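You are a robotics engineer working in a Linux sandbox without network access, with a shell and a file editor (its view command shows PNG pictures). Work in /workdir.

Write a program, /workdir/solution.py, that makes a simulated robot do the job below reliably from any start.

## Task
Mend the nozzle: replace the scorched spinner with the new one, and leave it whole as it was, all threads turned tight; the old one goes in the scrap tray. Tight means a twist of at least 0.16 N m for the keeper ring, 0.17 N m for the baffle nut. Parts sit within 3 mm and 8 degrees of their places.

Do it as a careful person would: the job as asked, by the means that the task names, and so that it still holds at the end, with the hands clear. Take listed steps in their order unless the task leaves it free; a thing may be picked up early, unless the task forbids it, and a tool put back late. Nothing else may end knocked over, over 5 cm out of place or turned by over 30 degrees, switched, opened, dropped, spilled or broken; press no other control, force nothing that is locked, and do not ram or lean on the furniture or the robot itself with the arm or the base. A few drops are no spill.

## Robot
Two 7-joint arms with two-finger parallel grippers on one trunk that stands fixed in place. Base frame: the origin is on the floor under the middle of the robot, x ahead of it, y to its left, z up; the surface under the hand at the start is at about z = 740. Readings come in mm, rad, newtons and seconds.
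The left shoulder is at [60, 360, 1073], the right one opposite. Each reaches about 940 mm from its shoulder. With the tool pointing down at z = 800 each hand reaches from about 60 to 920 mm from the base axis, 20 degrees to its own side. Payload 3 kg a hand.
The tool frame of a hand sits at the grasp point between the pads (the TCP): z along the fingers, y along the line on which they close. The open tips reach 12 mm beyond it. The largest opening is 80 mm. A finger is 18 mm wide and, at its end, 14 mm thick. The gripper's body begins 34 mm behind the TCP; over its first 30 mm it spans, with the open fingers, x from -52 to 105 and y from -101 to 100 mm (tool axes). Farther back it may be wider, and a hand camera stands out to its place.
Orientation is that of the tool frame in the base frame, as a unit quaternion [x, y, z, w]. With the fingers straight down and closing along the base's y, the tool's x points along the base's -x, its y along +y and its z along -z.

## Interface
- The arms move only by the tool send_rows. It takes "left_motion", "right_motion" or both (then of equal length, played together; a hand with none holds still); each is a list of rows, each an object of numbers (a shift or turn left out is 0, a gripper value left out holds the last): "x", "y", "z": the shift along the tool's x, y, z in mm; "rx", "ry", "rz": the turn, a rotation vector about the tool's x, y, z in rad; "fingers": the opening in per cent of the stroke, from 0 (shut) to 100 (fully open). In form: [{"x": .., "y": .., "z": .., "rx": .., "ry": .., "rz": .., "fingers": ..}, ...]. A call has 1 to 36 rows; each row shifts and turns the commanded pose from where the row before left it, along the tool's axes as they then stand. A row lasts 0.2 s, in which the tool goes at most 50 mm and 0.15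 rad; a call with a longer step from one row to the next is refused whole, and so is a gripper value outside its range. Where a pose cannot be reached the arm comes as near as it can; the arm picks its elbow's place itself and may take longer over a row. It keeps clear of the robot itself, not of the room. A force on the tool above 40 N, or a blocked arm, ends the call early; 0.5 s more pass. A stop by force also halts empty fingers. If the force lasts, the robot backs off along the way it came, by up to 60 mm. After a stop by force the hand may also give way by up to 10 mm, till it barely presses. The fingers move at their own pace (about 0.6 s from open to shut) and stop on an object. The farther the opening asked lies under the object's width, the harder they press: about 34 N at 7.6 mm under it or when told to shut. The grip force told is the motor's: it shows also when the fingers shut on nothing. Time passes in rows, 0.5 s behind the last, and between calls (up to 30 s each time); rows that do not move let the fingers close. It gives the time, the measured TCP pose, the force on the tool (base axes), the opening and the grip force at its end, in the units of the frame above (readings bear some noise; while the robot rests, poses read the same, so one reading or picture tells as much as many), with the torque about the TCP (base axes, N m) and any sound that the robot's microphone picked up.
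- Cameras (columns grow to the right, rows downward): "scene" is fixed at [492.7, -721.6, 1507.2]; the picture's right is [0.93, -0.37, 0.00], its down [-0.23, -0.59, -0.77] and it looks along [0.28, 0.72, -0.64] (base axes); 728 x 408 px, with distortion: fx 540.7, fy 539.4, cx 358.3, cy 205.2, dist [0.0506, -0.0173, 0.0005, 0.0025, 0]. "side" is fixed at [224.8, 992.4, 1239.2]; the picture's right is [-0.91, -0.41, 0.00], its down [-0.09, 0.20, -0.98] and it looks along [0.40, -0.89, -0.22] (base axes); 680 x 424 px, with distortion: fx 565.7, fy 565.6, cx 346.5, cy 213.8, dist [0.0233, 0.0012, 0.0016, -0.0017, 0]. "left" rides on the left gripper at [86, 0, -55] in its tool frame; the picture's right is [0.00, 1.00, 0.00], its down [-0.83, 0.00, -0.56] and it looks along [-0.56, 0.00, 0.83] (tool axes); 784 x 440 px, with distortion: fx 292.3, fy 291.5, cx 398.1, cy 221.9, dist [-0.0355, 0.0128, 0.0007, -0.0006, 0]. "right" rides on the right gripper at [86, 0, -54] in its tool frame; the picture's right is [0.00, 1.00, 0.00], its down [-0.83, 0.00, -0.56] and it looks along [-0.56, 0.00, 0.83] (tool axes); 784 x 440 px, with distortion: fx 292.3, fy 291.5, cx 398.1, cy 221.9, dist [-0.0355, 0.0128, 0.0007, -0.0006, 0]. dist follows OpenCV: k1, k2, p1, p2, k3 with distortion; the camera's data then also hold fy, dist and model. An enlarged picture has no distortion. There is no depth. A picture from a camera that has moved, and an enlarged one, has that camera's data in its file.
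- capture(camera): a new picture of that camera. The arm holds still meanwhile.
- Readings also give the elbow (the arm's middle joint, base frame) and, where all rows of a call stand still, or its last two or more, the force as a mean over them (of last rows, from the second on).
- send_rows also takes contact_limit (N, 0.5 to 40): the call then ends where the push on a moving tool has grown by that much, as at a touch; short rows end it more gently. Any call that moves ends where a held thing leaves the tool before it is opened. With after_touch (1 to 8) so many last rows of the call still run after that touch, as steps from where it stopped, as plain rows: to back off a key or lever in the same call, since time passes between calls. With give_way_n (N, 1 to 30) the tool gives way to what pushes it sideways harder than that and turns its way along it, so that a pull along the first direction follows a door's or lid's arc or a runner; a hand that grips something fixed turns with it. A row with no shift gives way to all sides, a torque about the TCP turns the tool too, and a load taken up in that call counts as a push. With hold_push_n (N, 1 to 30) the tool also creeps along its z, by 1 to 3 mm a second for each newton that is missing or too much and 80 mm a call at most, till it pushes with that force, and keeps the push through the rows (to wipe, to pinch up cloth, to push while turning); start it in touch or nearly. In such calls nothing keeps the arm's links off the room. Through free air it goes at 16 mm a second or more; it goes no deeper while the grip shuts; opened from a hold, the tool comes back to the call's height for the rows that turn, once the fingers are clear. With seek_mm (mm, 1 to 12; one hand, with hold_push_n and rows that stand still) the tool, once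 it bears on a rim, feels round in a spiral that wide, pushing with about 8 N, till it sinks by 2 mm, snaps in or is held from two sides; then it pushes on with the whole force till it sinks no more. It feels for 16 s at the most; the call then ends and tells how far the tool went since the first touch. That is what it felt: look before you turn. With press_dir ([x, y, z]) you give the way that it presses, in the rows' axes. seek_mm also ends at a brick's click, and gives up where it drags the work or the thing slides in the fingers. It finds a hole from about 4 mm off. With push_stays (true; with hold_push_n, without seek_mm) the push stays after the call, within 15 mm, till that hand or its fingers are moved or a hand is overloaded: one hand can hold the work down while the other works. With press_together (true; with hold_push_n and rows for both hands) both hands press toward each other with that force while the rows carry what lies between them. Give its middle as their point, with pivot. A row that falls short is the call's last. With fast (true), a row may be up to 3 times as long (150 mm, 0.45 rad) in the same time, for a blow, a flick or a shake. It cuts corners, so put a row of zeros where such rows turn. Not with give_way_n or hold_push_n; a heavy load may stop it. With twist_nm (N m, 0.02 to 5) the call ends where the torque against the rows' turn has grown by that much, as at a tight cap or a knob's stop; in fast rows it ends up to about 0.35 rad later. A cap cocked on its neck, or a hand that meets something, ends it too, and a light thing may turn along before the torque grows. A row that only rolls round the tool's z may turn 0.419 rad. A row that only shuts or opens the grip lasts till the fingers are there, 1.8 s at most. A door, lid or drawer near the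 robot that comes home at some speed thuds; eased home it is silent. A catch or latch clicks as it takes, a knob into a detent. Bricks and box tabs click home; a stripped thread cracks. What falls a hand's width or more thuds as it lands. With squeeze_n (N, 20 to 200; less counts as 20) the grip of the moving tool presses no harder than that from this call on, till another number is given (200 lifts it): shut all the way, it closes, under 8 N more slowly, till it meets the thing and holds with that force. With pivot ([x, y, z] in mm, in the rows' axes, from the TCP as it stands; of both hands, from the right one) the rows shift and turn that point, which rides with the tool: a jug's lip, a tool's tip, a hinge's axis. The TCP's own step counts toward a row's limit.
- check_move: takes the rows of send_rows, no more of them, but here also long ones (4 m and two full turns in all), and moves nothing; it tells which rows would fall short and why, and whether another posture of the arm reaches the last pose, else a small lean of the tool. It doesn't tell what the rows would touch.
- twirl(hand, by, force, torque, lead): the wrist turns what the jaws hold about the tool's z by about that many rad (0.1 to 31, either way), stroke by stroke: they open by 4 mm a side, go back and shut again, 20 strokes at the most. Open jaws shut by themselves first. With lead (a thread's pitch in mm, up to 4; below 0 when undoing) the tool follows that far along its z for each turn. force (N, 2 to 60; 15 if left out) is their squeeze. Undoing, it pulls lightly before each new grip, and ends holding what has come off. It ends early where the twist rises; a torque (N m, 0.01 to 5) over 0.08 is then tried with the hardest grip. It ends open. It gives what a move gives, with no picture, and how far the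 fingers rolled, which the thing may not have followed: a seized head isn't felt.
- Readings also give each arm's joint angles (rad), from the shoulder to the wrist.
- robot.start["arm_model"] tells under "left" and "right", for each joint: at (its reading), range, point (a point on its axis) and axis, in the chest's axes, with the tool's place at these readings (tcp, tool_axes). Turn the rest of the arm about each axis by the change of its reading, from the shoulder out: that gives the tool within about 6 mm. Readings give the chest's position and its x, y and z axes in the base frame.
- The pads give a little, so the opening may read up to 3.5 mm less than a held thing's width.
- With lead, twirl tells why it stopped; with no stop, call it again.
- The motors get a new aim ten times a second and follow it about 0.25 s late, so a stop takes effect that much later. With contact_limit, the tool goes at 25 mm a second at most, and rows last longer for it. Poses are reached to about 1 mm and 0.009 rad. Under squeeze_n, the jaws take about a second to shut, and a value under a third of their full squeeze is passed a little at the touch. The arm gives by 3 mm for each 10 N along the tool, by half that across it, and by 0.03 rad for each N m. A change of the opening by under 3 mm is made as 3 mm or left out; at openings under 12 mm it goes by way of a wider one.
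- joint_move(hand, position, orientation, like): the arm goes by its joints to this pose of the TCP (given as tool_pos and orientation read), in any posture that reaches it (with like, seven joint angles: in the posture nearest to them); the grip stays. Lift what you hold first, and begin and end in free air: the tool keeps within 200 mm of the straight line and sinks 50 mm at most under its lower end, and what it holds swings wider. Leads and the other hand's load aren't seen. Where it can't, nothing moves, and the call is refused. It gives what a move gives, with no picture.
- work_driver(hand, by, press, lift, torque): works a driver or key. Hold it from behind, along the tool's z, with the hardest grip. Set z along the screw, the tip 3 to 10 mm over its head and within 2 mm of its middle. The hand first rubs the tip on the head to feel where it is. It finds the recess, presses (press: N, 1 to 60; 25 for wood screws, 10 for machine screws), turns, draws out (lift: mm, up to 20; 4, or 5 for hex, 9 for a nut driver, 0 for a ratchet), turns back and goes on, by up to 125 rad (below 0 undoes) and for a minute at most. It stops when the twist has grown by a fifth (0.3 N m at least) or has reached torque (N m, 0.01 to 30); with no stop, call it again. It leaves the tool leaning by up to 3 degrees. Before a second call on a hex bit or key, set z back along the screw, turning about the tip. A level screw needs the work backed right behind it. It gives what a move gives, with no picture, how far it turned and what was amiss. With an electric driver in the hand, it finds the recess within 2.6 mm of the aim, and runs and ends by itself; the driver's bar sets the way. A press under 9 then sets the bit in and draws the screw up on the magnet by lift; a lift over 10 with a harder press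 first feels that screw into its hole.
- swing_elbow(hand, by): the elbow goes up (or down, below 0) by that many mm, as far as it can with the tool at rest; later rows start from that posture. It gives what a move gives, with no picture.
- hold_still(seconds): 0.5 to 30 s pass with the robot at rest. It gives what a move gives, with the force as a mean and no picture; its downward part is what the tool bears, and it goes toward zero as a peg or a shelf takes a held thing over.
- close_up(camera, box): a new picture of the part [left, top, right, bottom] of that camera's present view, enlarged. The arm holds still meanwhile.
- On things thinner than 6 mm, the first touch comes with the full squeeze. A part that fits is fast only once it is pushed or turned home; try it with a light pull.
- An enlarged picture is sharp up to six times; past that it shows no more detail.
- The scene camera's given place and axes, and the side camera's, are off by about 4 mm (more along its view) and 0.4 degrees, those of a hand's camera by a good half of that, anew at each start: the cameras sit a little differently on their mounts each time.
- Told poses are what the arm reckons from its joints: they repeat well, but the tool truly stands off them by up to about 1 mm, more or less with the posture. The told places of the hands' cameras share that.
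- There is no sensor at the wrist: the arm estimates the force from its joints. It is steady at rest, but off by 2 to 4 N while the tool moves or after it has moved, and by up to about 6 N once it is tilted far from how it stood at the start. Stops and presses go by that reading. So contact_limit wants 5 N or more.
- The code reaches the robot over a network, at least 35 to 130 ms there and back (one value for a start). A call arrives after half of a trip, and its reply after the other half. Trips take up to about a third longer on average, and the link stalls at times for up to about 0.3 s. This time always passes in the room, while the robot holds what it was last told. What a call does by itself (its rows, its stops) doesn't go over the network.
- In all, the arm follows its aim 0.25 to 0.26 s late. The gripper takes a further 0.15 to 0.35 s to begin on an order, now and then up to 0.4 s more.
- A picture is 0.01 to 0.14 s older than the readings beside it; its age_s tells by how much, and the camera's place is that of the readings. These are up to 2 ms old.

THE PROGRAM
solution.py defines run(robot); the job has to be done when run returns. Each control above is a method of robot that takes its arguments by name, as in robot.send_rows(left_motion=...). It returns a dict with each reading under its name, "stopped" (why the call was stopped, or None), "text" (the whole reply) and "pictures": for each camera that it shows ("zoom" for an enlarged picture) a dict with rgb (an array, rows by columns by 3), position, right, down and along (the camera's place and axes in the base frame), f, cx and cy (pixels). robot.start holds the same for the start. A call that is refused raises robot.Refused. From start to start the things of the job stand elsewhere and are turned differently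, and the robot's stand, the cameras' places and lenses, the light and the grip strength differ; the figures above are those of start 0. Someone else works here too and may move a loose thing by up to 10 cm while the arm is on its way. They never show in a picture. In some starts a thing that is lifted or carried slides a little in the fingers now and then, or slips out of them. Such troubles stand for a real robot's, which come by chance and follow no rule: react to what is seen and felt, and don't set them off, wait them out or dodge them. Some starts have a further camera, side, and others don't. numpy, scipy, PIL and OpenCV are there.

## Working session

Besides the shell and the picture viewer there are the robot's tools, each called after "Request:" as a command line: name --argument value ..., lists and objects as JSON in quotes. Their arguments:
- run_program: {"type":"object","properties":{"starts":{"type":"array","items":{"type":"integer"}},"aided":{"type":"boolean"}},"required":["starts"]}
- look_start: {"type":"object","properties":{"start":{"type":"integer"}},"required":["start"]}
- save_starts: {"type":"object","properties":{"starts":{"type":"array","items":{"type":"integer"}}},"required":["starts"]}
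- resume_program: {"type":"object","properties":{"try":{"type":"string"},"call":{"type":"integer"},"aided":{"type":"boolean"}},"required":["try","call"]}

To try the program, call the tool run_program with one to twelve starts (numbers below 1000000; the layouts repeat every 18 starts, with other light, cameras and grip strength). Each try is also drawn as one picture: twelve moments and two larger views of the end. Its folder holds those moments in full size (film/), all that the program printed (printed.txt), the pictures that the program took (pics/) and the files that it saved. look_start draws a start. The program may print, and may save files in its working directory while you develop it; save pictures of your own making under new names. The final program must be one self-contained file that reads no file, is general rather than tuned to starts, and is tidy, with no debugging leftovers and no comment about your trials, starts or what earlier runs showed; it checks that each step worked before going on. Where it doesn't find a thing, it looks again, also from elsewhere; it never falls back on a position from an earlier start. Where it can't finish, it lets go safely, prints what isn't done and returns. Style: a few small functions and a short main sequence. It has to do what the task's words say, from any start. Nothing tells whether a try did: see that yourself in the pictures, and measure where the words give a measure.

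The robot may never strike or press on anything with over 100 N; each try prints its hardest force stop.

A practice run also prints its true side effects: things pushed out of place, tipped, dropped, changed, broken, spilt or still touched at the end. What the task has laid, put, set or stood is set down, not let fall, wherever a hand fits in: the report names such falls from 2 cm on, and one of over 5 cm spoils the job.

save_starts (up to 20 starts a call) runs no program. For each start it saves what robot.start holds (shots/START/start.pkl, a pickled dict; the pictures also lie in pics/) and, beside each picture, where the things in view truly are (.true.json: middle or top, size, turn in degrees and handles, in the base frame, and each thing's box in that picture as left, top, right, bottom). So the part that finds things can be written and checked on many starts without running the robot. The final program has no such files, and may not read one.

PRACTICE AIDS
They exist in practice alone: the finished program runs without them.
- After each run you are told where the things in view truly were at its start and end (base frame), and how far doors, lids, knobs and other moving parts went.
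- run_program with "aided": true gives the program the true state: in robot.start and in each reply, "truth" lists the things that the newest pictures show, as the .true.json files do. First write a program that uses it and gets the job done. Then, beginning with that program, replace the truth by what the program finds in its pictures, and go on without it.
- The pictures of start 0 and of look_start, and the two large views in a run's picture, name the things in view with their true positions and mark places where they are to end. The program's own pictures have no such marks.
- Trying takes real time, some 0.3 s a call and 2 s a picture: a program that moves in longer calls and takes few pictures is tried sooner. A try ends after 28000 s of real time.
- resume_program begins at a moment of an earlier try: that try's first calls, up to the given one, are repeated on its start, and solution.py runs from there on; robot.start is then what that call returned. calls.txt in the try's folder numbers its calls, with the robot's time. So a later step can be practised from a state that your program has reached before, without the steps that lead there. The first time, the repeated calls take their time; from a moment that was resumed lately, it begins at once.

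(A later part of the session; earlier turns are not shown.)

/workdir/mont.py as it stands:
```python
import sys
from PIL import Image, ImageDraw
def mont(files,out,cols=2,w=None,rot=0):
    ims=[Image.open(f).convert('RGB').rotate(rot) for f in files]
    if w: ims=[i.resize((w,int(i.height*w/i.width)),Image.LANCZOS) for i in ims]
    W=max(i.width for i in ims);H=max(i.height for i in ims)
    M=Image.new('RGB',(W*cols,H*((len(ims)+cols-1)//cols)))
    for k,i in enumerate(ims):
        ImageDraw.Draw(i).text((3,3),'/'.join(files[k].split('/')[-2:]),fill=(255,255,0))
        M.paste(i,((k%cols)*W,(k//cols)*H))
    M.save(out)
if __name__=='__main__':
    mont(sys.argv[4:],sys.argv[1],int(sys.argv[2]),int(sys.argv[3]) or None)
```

View /workdir/pics/a.png

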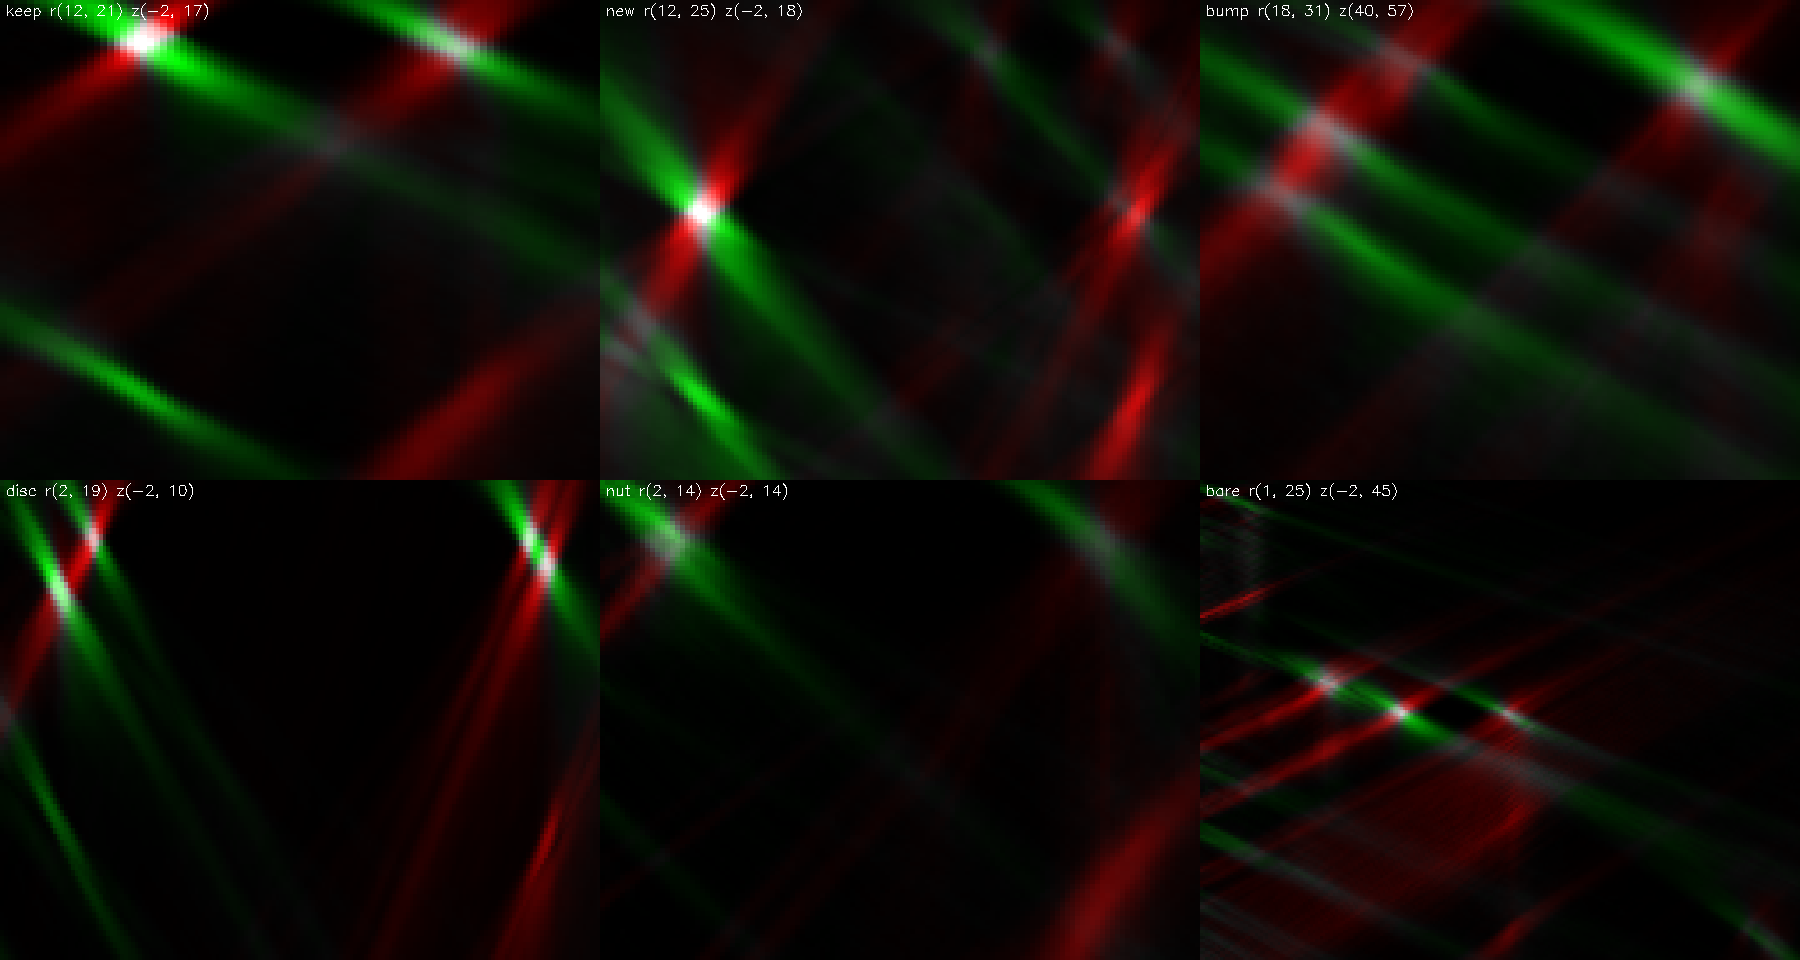

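```bash
cd /workdir && ls && cat base.py && cat e6.py && cat e7.py
```

```text
base.py
cal0.pkl
e1.py
e2.py
e3.py
e4.py
e5.py
e6.py
e7.py
e8.py
e9.py
mont.py
pics
runs
shots
solution.py
start0
t1.py
t2.py
t3.py
t4.py
vis0.py
import numpy as np, cv2, pickle
from scipy.spatial.transform import Rotation as Rot
from PIL import Image
np.set_printoptions(suppress=True,precision=3,linewidth=200)
DOWN=np.array([[-1,0,0],[0,1,0],[0,0,-1.]])
def down(yaw=0,pitch=0):
    return Rot.from_euler('z',yaw).as_matrix()@Rot.from_euler('y',pitch).as_matrix()@DOWN
class Arm:
    def __init__(s,robot,hand):
        s.r=robot; s.h=hand; s.last=robot.start; s.sync()
    def sync(s): s.cp,s.cR=s.pose()
    def pose(s):
        return np.array(s.last[s.h+'_tool_pos'],float),Rot.from_quat(s.last[s.h+'_orientation']).as_matrix()
    def rows(s,rows,**k):
        s.last=s.r.send_rows(**{s.h+'_motion':rows},**k)
        for r in rows:
            s.cp=s.cp+s.cR@[r.get(a,0) for a in 'xyz']; s.cR=s.cR@Rot.from_rotvec([r.get(a,0) for a in ('rx','ry','rz')]).as_matrix()
        if s.last['stopped'] or 'hold_push_n' in k or 'give_way_n' in k: s.sync()
        return s.last
    def yaw(s,R=None):
        R=s.cR if R is None else R
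        y=np.arctan2(-R[0,1],R[1,1]); mid=1.3 if s.h=='right' else -1.3
        return (y-mid+np.pi)%(2*np.pi)-np.pi+mid
    def plan(s,p,yaw=None,step=40,fingers=None,pitch=0):
        p0,R0=s.cp,s.cR; y0=s.yaw(); yaw=y0 if yaw is None else yaw
        l0=Rot.from_matrix(R0@down(y0).T@np.eye(3)); l0=Rot.from_matrix(down(y0).T@R0).as_rotvec(); l1=np.array([0,pitch,0.])
        d=np.array(p,float)-p0
        n=int(max(1,np.ceil(np.linalg.norm(d)/step),np.ceil((abs(yaw-y0)+np.linalg.norm(l1-l0))/0.14)))
        rows=[];Rk=R0
        for i in range(1,n+1):
            Rn=down(y0+(yaw-y0)*i/n)@Rot.from_rotvec(l0+(l1-l0)*i/n).as_matrix()
            t=Rk.T@d/n; w=Rot.from_matrix(Rk.T@Rn).as_rotvec()
            row=dict(x=t[0],y=t[1],z=t[2],rx=w[0],ry=w[1],rz=w[2])
            if fingers is not None: row['fingers']=fingers
            rows.append({a:float(b) for a,b in row.items()}); Rk=Rn
        return rows
    def go(s,p,yaw=None,step=40,fingers=None,pitch=0,free=True,**k):
        rows=s.plan(p,yaw,step,fingers,pitch)
        for i in range(0,len(rows),36):
            if s.rows(rows[i:i+36],**k)['stopped']: break
        s.show('go %s'%np.round(p,1)); s.extra()
        if not k and np.linalg.norm(s.pose()[0]-p)>5: raise RuntimeError('short')
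        if not k and free:
            q,Q=s.pose(); s.cp=s.cp+0.6*(q-s.cp); s.cR=Rot.from_rotvec(0.6*Rot.from_matrix(Q@s.cR.T).as_rotvec()).as_matrix()@s.cR
        return s.last
    def fine(s,p,R,n=3,tol=0.15):
        for i in range(n):
            q,Q=s.pose(); e=np.array(p)-q; w=Rot.from_matrix(R@Q.T)
            if np.linalg.norm(e)<tol and w.magnitude()<0.002: break
            s.go(s.cp+e,w.as_matrix()@s.cR)
    def grip(s,mm,**k):
        s.rows([{'fingers':mm/0.8}],**k); s.show('grip %s'%mm); s.extra()
    def twirl(s,**k):
        s.last=s.r.twirl(hand=s.h,**k); s.sync(); s.show('twirl %s'%k); s.extra()
    def show(s,tag=''):
        L=s.last;h=s.h;p,R=s.pose()
        print(tag,'| t',L['time'],'p',p,'yaw %.3f'%s.yaw(R),'tilt',np.round(R[:2,2],4),'F',L[h+'_ft_force'],'T',L[h+'_wrist_torque'],'gap',L[h+'_finger_gap'],L[h+'_finger_force'],'STOP' if L['stopped'] else '')
    def extra(s):
        t=' / '.join(l for l in s.last['text'].split('\n') if not l.startswith(('left_','right_','chest','time','right joints','left joints')))
        t=t.replace('(right hand): the force on the tool changed by as much as was asked; the commanded pose now lies on the row\'s line, as far along as the tool got','touch')
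        if t: print('   >>',t)
def save(name,pic):
    Image.fromarray(pic['rgb']).save(name+'.png'); pickle.dump(pic,open(name+'.pkl','wb'))
def project(pic,P):
    d=np.array(P,float)-pic['position']; x=d@pic['right']/(d@pic['along']); y=d@pic['down']/(d@pic['along'])
    k=pic.get('dist',np.zeros(5)); r2=x*x+y*y; g=1+k[0]*r2+k[1]*r2*r2+k[4]*r2**3
    xd=x*g+2*k[2]*x*y+k[3]*(r2+2*x*x); yd=y*g+k[2]*(r2+2*y*y)+2*k[3]*x*y
    return np.stack([pic['cx']+pic['f']*xd,pic['cy']+pic.get('fy',pic['f'])*yd],-1)
def zoom(robot,cam,pic,P,w,h=None):
    u,v=project(pic,P); h=h or w*0.56
    H,W=pic['rgb'].shape[:2]; u=np.clip(u,w/2,W-w/2); v=np.clip(v,h/2,H-h/2)
    return robot.close_up(camera=cam,box=[int(u-w/2),int(v-h/2),int(u+w/2),int(v+h/2)])['pictures']['zoom']
def snap(a,name,P,w=250):
    r=a.r.capture(camera=a.h); pic=r['pictures'][a.h]; pic['tool']=a.pose(); save(name,pic)
    z=zoom(a.r,a.h,pic,P,w); z['tool']=a.pose(); save(name+'z',z)
    if 'truth' in r:
        T=(r['truth']['things'] if isinstance(r['truth'],dict) else r['truth'])
        pickle.dump(T,open(name+'_truth.pkl','wb'))
        print(name,[(t['name'][:9],*[int(v) for v in t.get('centre')],int(t.get('yaw')),t.get('tilt')) for t in T if 'centre' in t and np.linalg.norm(np.array(t['centre'])-P)<40])

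def truth(a,name):
    r=a.r.capture(camera=a.h); T=(r['truth']['things'] if isinstance(r['truth'],dict) else r['truth'])
    return [np.array(t['centre']) for t in T if t['name']==name][0]
def run(robot):
    a=Arm(robot,'right')
    T=robot.start['truth']; T=T['things'] if isinstance(T,dict) else T
    T={t['name']:t for t in T}
    Z=np.array([0,0,1.]); N=np.array(T['baffle nut']['centre'])*[1,1,0]; S=np.array(T['spinner']['centre'])*[1,1,0]
    def put(P,h,name):
        P=np.array([*P,0.])
        a.go(P+a.cp[2]*Z,0); a.go(P+(h+12)*Z); a.go(P+(h-5)*Z,step=2,contact_limit=6)
        a.grip(min(80,a.last['right_finger_gap']+12)); a.go(a.cp+35*Z); a.go(P+(1000 if name=='b' else 960)*Z)
    def pick(P,h,w,name,tag,top=960):
        P=np.array([*P[:2],0.])
        a.go(P+a.cp[2]*Z,0,fingers=min(100,(w+18)/.8)); a.go(P+(h+40)*Z); snap(a,tag+'_t',P+(h-5)*Z,220); P=truth(a,name)*[1,1,0]
        a.go(P+(h+18)*Z); a.go(P+h*Z,step=10); a.grip(0,squeeze_n=40); a.go(P+top*Z); a.go(N+top*Z)
    def undo(lead):
        for i in range(6):
            a.twirl(by=-31,lead=-lead,force=30)
            if a.last['stopped']: break
    def doup(lead,tag):
        for i in range(6):
            a.twirl(by=31,lead=lead,force=30,torque=0.25); snap(a,tag+'%d'%i,N+905*Z,220)
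            if a.last['stopped']: break
    a.go(N+960*Z,0); a.go(N+930*Z); a.go(N+897*Z,step=20); a.grip(0,squeeze_n=40); a.go(N+990*Z,step=8); put([600,-330],781,'b')
    a.go(N+960*Z,fingers=50); a.go(N+940*Z); a.go(N+926*Z,step=10); a.grip(0,squeeze_n=40); undo(1.0); a.go(N+960*Z,step=6); put([600,-230],753,'nut')
    a.go(N+960*Z,fingers=62); a.go(N+935*Z); a.go(N+918*Z,step=10); a.grip(0,squeeze_n=40); a.go(N+960*Z,step=6); put([600,-150],753,'disc')
    a.go(N+960*Z,fingers=65); a.go(N+935*Z); a.go(N+909.5*Z,step=10); a.grip(0,squeeze_n=40); undo(1.5); a.go(N+960*Z,step=6); put([520,-190],760,'keep')
    a.go(N+960*Z,fingers=80); a.go(N+925*Z); a.go(N+894*Z,step=10); a.grip(0,squeeze_n=40);snap(a,'s2',N+890*Z,280)
    a.go(N+960*Z,step=5); snap(a,'s3',N+895*Z,200);snap(a,'s4',N+955*Z,280)
    put([520,-290],754,'old')
    pick(S,754,47,'spinner','new'); a.go(N+945*Z); snap(a,'new_h',N+935*Z,280)
    a.go(N+925*Z,step=5); a.go(N+885*Z,step=2,contact_limit=6);snap(a,'new_on',N+890*Z,280)
    a.grip(62); a.go(N+935*Z,step=10); snap(a,'new_on2',N+895*Z,220); a.go(N+960*Z)
    pick([520,-190],760,38,'keeper ring','keep'); a.go(N+950*Z); snap(a,'keep_h',N+935*Z,250)
    a.go(N+930*Z,step=5); a.go(N+905*Z,step=2,contact_limit=6);snap(a,'keep_on',N+905*Z,250)
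    doup(1.5,'keep_tw'); a.go(N+960*Z,step=10)
    pick([600,-150],753,35,'baffle disc','disc'); a.go(N+945*Z); snap(a,'disc_h',N+935*Z,250)
    a.go(N+935*Z,step=5); a.go(N+912*Z,step=2,contact_limit=6);snap(a,'disc_on',N+905*Z,250); a.grip(50);a.go(N+960*Z,step=10)
    pick([600,-230],753.5,25,'baffle nut','nut'); a.go(N+945*Z); snap(a,'nut_h',N+935*Z,220)
    a.go(N+940*Z,step=5); a.go(N+922*Z,step=2,contact_limit=6);snap(a,'nut_on',N+920*Z,220)
    doup(1.0,'nut_tw'); a.go(N+1000*Z,step=10)
    pick([600,-330],781,59,'rubber bumper','bump',1000); a.go(N+975*Z); snap(a,'bump_h',N+965*Z,330)
    a.go(N+960*Z,step=5); a.go(N+892*Z,step=3,contact_limit=8);snap(a,'bump_on',N+900*Z,330)
    a.go(N+890*Z,step=1,contact_limit=20);snap(a,'bump_on2',N+900*Z,330); a.grip(80); a.go(N+1000*Z,step=10)
def run(robot):
    a=Arm(robot,'right'); a.show('start')
    Z=np.array([0,0,1.]); N=np.array([760,-190,0.]); P=a.cp*[1,1,0]
    for g in (58,55,52,49,46):
        a.grip(g); snap(a,'g%d'%g,a.cp,330)
    a.grip(76)
    a.grip(55); a.go(P+800*Z,0); snap(a,'lift',a.cp,330)
    a.go(P+1000*Z); a.go(N+1000*Z); a.go(N+975*Z); snap(a,'bump_h',N+965*Z,330)
    a.go(N+960*Z,step=5); 
    for z in range(955,885,-5):
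        a.go(N+z*Z,step=3,contact_limit=15)
        if a.last['stopped']: break
    snap(a,'bump_on',N+900*Z,330)
    a.grip(0)
    a.go(N+885*Z,step=1,contact_limit=20);snap(a,'bump_on2',N+900*Z,330); a.grip(80); a.go(N+1000*Z,step=10)
```

```bash
cd /workdir && cat vis0.py && cat t4.py && cat e9.py && ls runs && ls shots/0 shots/0/pics && cat shots/0/pics/*right.true.json | head -100
```

```text
import numpy as np, cv2, pickle
from scipy.ndimage import map_coordinates
from scipy.optimize import minimize
from base import project
def load(n): return pickle.load(open(n+'.pkl','rb'))
def shifted(pic,t):
    q=dict(pic); q['position']=pic['position']+pic['tool'][1]@t; return q
def grads(pic,s=1.0):
    L=cv2.GaussianBlur(np.log(pic['rgb'].astype(np.float32)+15),(0,0),s)
    return cv2.Sobel(L,-1,1,0,scale=1/8),cv2.Sobel(L,-1,0,1,scale=1/8)
def score(pic,G,C,r,ang):
    P=np.array(C)+r*np.stack([np.cos(ang),np.sin(ang),0*ang],-1); P2=np.array(C)+r*np.stack([np.cos(ang+.01),np.sin(ang+.01),0*ang],-1)
    u=project(pic,P); t=project(pic,P2)-u; t/=np.linalg.norm(t,axis=-1,keepdims=True)
    m=u.astype(np.float32)[None]
    gx=cv2.remap(G[0],m,None,cv2.INTER_LINEAR)[0]; gy=cv2.remap(G[1],m,None,cv2.INTER_LINEAR)[0]
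    gn=np.linalg.norm(gx*t[:,1:]-gy*t[:,:1],axis=1); gt=np.linalg.norm(gx*t[:,:1]+gy*t[:,1:],axis=1)
    g=np.maximum(gn-gt,0)
    return g/(g+0.04)
from vis0 import *
from scipy.ndimage import maximum_filter
d='runs/014_start0/'
t=np.array([-0.36,-0.98,-0.41])
sets={'keep':([520.44,-190.84,740],(12,21),(-2,17)),'new':([686.45,-49.1,740],(12,25),(-2,18)),'bump':([601.2,-331,740],(18,31),(40,57)),'disc':([600.45,-150,740],(2,19),(-2,10)),'nut':([599.3,-230,740],(2,14),(-2,14)),'bare':([760.3,-190,880],(1,25),(-2,45))}
tiles=[]
for k,(C,rr,zz) in sets.items():
    P=[shifted(load(d+f'{k}{i}z'),t) for i in range(3)]; G=[grads(p,1.0) for p in P]
    rs=np.arange(*rr,0.1); zs=np.arange(*zz,0.15 if k!='bare' else 0.3); C=np.array(C,float)
    # centre refinement with the strongest circle
    def full(C,r,z):
        out=[]
        for p,g in zip(P,G):
            v=p['position']-C; a0=np.arctan2(v[1],v[0]); a=a0+np.linspace(-np.pi/2,1.5*np.pi,96,endpoint=False)
            s=score(p,g,C+[0,0,z],r,a); out.append([s[:48].mean(),s[48:].mean()])
        return np.mean(out,0)
    M=np.array([[full(C,r,z) for r in rs] for z in zs[::-1]])
    im=np.stack([M[...,0],M[...,1],M.min(-1)],-1); im=cv2.resize((np.clip(im/0.85,0,1)**2*255).astype(np.uint8),(600,480),interpolation=cv2.INTER_NEAREST)
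    cv2.putText(im,f'{k} r{rr} z{zz}',(5,15),0,.5,(255,255,255)); tiles.append(im)
    S=M.mean(-1); pk=(S==maximum_filter(S,5))&(S>0.35)
    print(k,[(round(rs[j],1).item(),round(zs[::-1][i],1).item(),M[i,j].round(2).tolist()) for i,j in zip(*np.nonzero(pk))])
cv2.imwrite('pics/a.png',np.vstack([np.hstack(tiles[:3]),np.hstack(tiles[3:])])[...,::-1])
def run(robot):
    a=Arm(robot,'right'); a.show=lambda *x:None
    Z=np.array([0,0,1.]); N=np.array([760,-190,0.])
    def sn(name,P,w):
        pic=dict(robot.start['pictures']['right']) if 0 else None
        snap(a,name,P,w)
    a.go(a.cp*[1,1,0]+960*Z)
    a.go(N+960*Z,0,fingers=100)
    for k,y in enumerate([0,1.57,3.14,-1.57]):
        a.go(N+945*Z,y); a.go(N+940*Z,y); sn('bare%d'%k,N+900*Z,220)
    a.go(N+1080*Z,0)
    for k,(dx,dy) in enumerate([(-100,0),(-100,-180),(-140,180),(-250,0),(-60,-100),(-330,-100)]):
        a.go(N+[dx,dy,1080],0,pitch=0.3); sn('over%d'%k,N+800*Z,400)
    for nm,P,h,w in [('new',[686,-49],756,240),('old',[520,-291],756,240),('keep',[520,-191],755,220),('disc',[600,-150],748,200),('nut',[599,-230],752,180),('bump',[601,-331],794,300)]:
        P=np.array([*P,0.]); a.go(a.cp*[1,1,0]+960*Z); a.go(P+960*Z,0)
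        for k,y in enumerate([0,1.57,3.14]):
            top=830 if nm!='new' else 900
            a.go(P+top*Z,y)
            if k==0 and nm!='bump': a.go(P+(h+30)*Z)
            sn('%s%d'%(nm,k),P+(h-4)*Z,w*(1 if k==0 or nm=='bump' else .8)); a.go(P+top*Z)
    a.go(a.cp*[1,1,0]+960*Z); a.go([480,-50,960],0,fingers=0); a.go([480,-50,765]); a.go([480,-50,740],step=2,contact_limit=6); print('touch shut',a.pose(),a.last['right_ft_force'])
    a.go([480,-50,775],fingers=50); a.go([480,-50,765]); a.go([480,-50,740],step=2,contact_limit=6); print('touch open',a.pose(),a.last['right_ft_force'])
    a.go([480,-50,960],fingers=0); a.go(N+960*Z);a.go(N+945*Z); a.go(N+920*Z,step=2,contact_limit=6); print('touch stem',a.pose(),a.last['right_ft_force']); a.go(N+960*Z)
002_start0
003_start0
004_start0
005_start0
006_start0
007_start0
008_start0
009_start0
010_start0
011_start0
012_start0
013_start0
014_start0
shots/0:
pics
start.pkl

shots/0/pics:
000_left.json
000_left.png
000_left.true.json
000_right.json
000_right.png
000_right.true.json
000_scene.json
000_scene.png
000_scene.true.json
000_side.json
000_side.png
000_side.true.json
{"time_s": 0.0, "things": [{"name": "spinner", "centre": [686.0, -49.0, 748.0], "size": [47.0, 47.0, 16.0], "yaw": -42.0, "tilt": 0, "foot_top_z": [740.0, 756.0], "box": [515, 179, 542, 204]}, {"name": "baffle disc", "centre": [760.0, -190.0, 909.0], "size": [35.0, 35.0, 8.0], "yaw": -20.0, "tilt": 0, "foot_top_z": [905.0, 913.0], "box": [457, 269, 480, 286]}, {"name": "keeper ring", "centre": [760.0, -190.0, 897.0], "size": [38.0, 38.0, 15.0], "yaw": -20.0, "tilt": 0, "foot_top_z": [889.0, 905.0], "box": [456, 269, 480, 279]}, {"name": "baffle nut", "centre": [760.0, -190.0, 919.0], "size": [25.0, 25.0, 12.0], "yaw": -20.0, "tilt": 0, "foot_top_z": [913.0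, 925.0], "box": [461, 274, 478, 290]}, {"name": "rubber bumper", "centre": [760.0, -190.0, 883.0], "size": [59.0, 59.0, 54.0], "yaw": -20.0, "tilt": 0, "foot_top_z": [856.0, 910.0], "box": [446, 244, 487, 290]}, {"name": "scrap", "top": [828.0, -35.0, 744.0], "size": [124.0, 94.0], "yaw": 116.0}]}
```

```bash
cd /workdir && python3 mont.py pics/a.png 3 660 runs/014_start0/over0.png runs/014_start0/over1.png runs/014_start0/over2.png runs/014_start0/over3.png runs/014_start0/over4.png runs/014_start0/over5.png; python3 mont.py pics/b.png 3 660 $(for i in 0 1 2 3 4 5 6 7 8 9 10 11; do echo shots/$i/pics/000_right.png; done)
```

```text
(no output)
```

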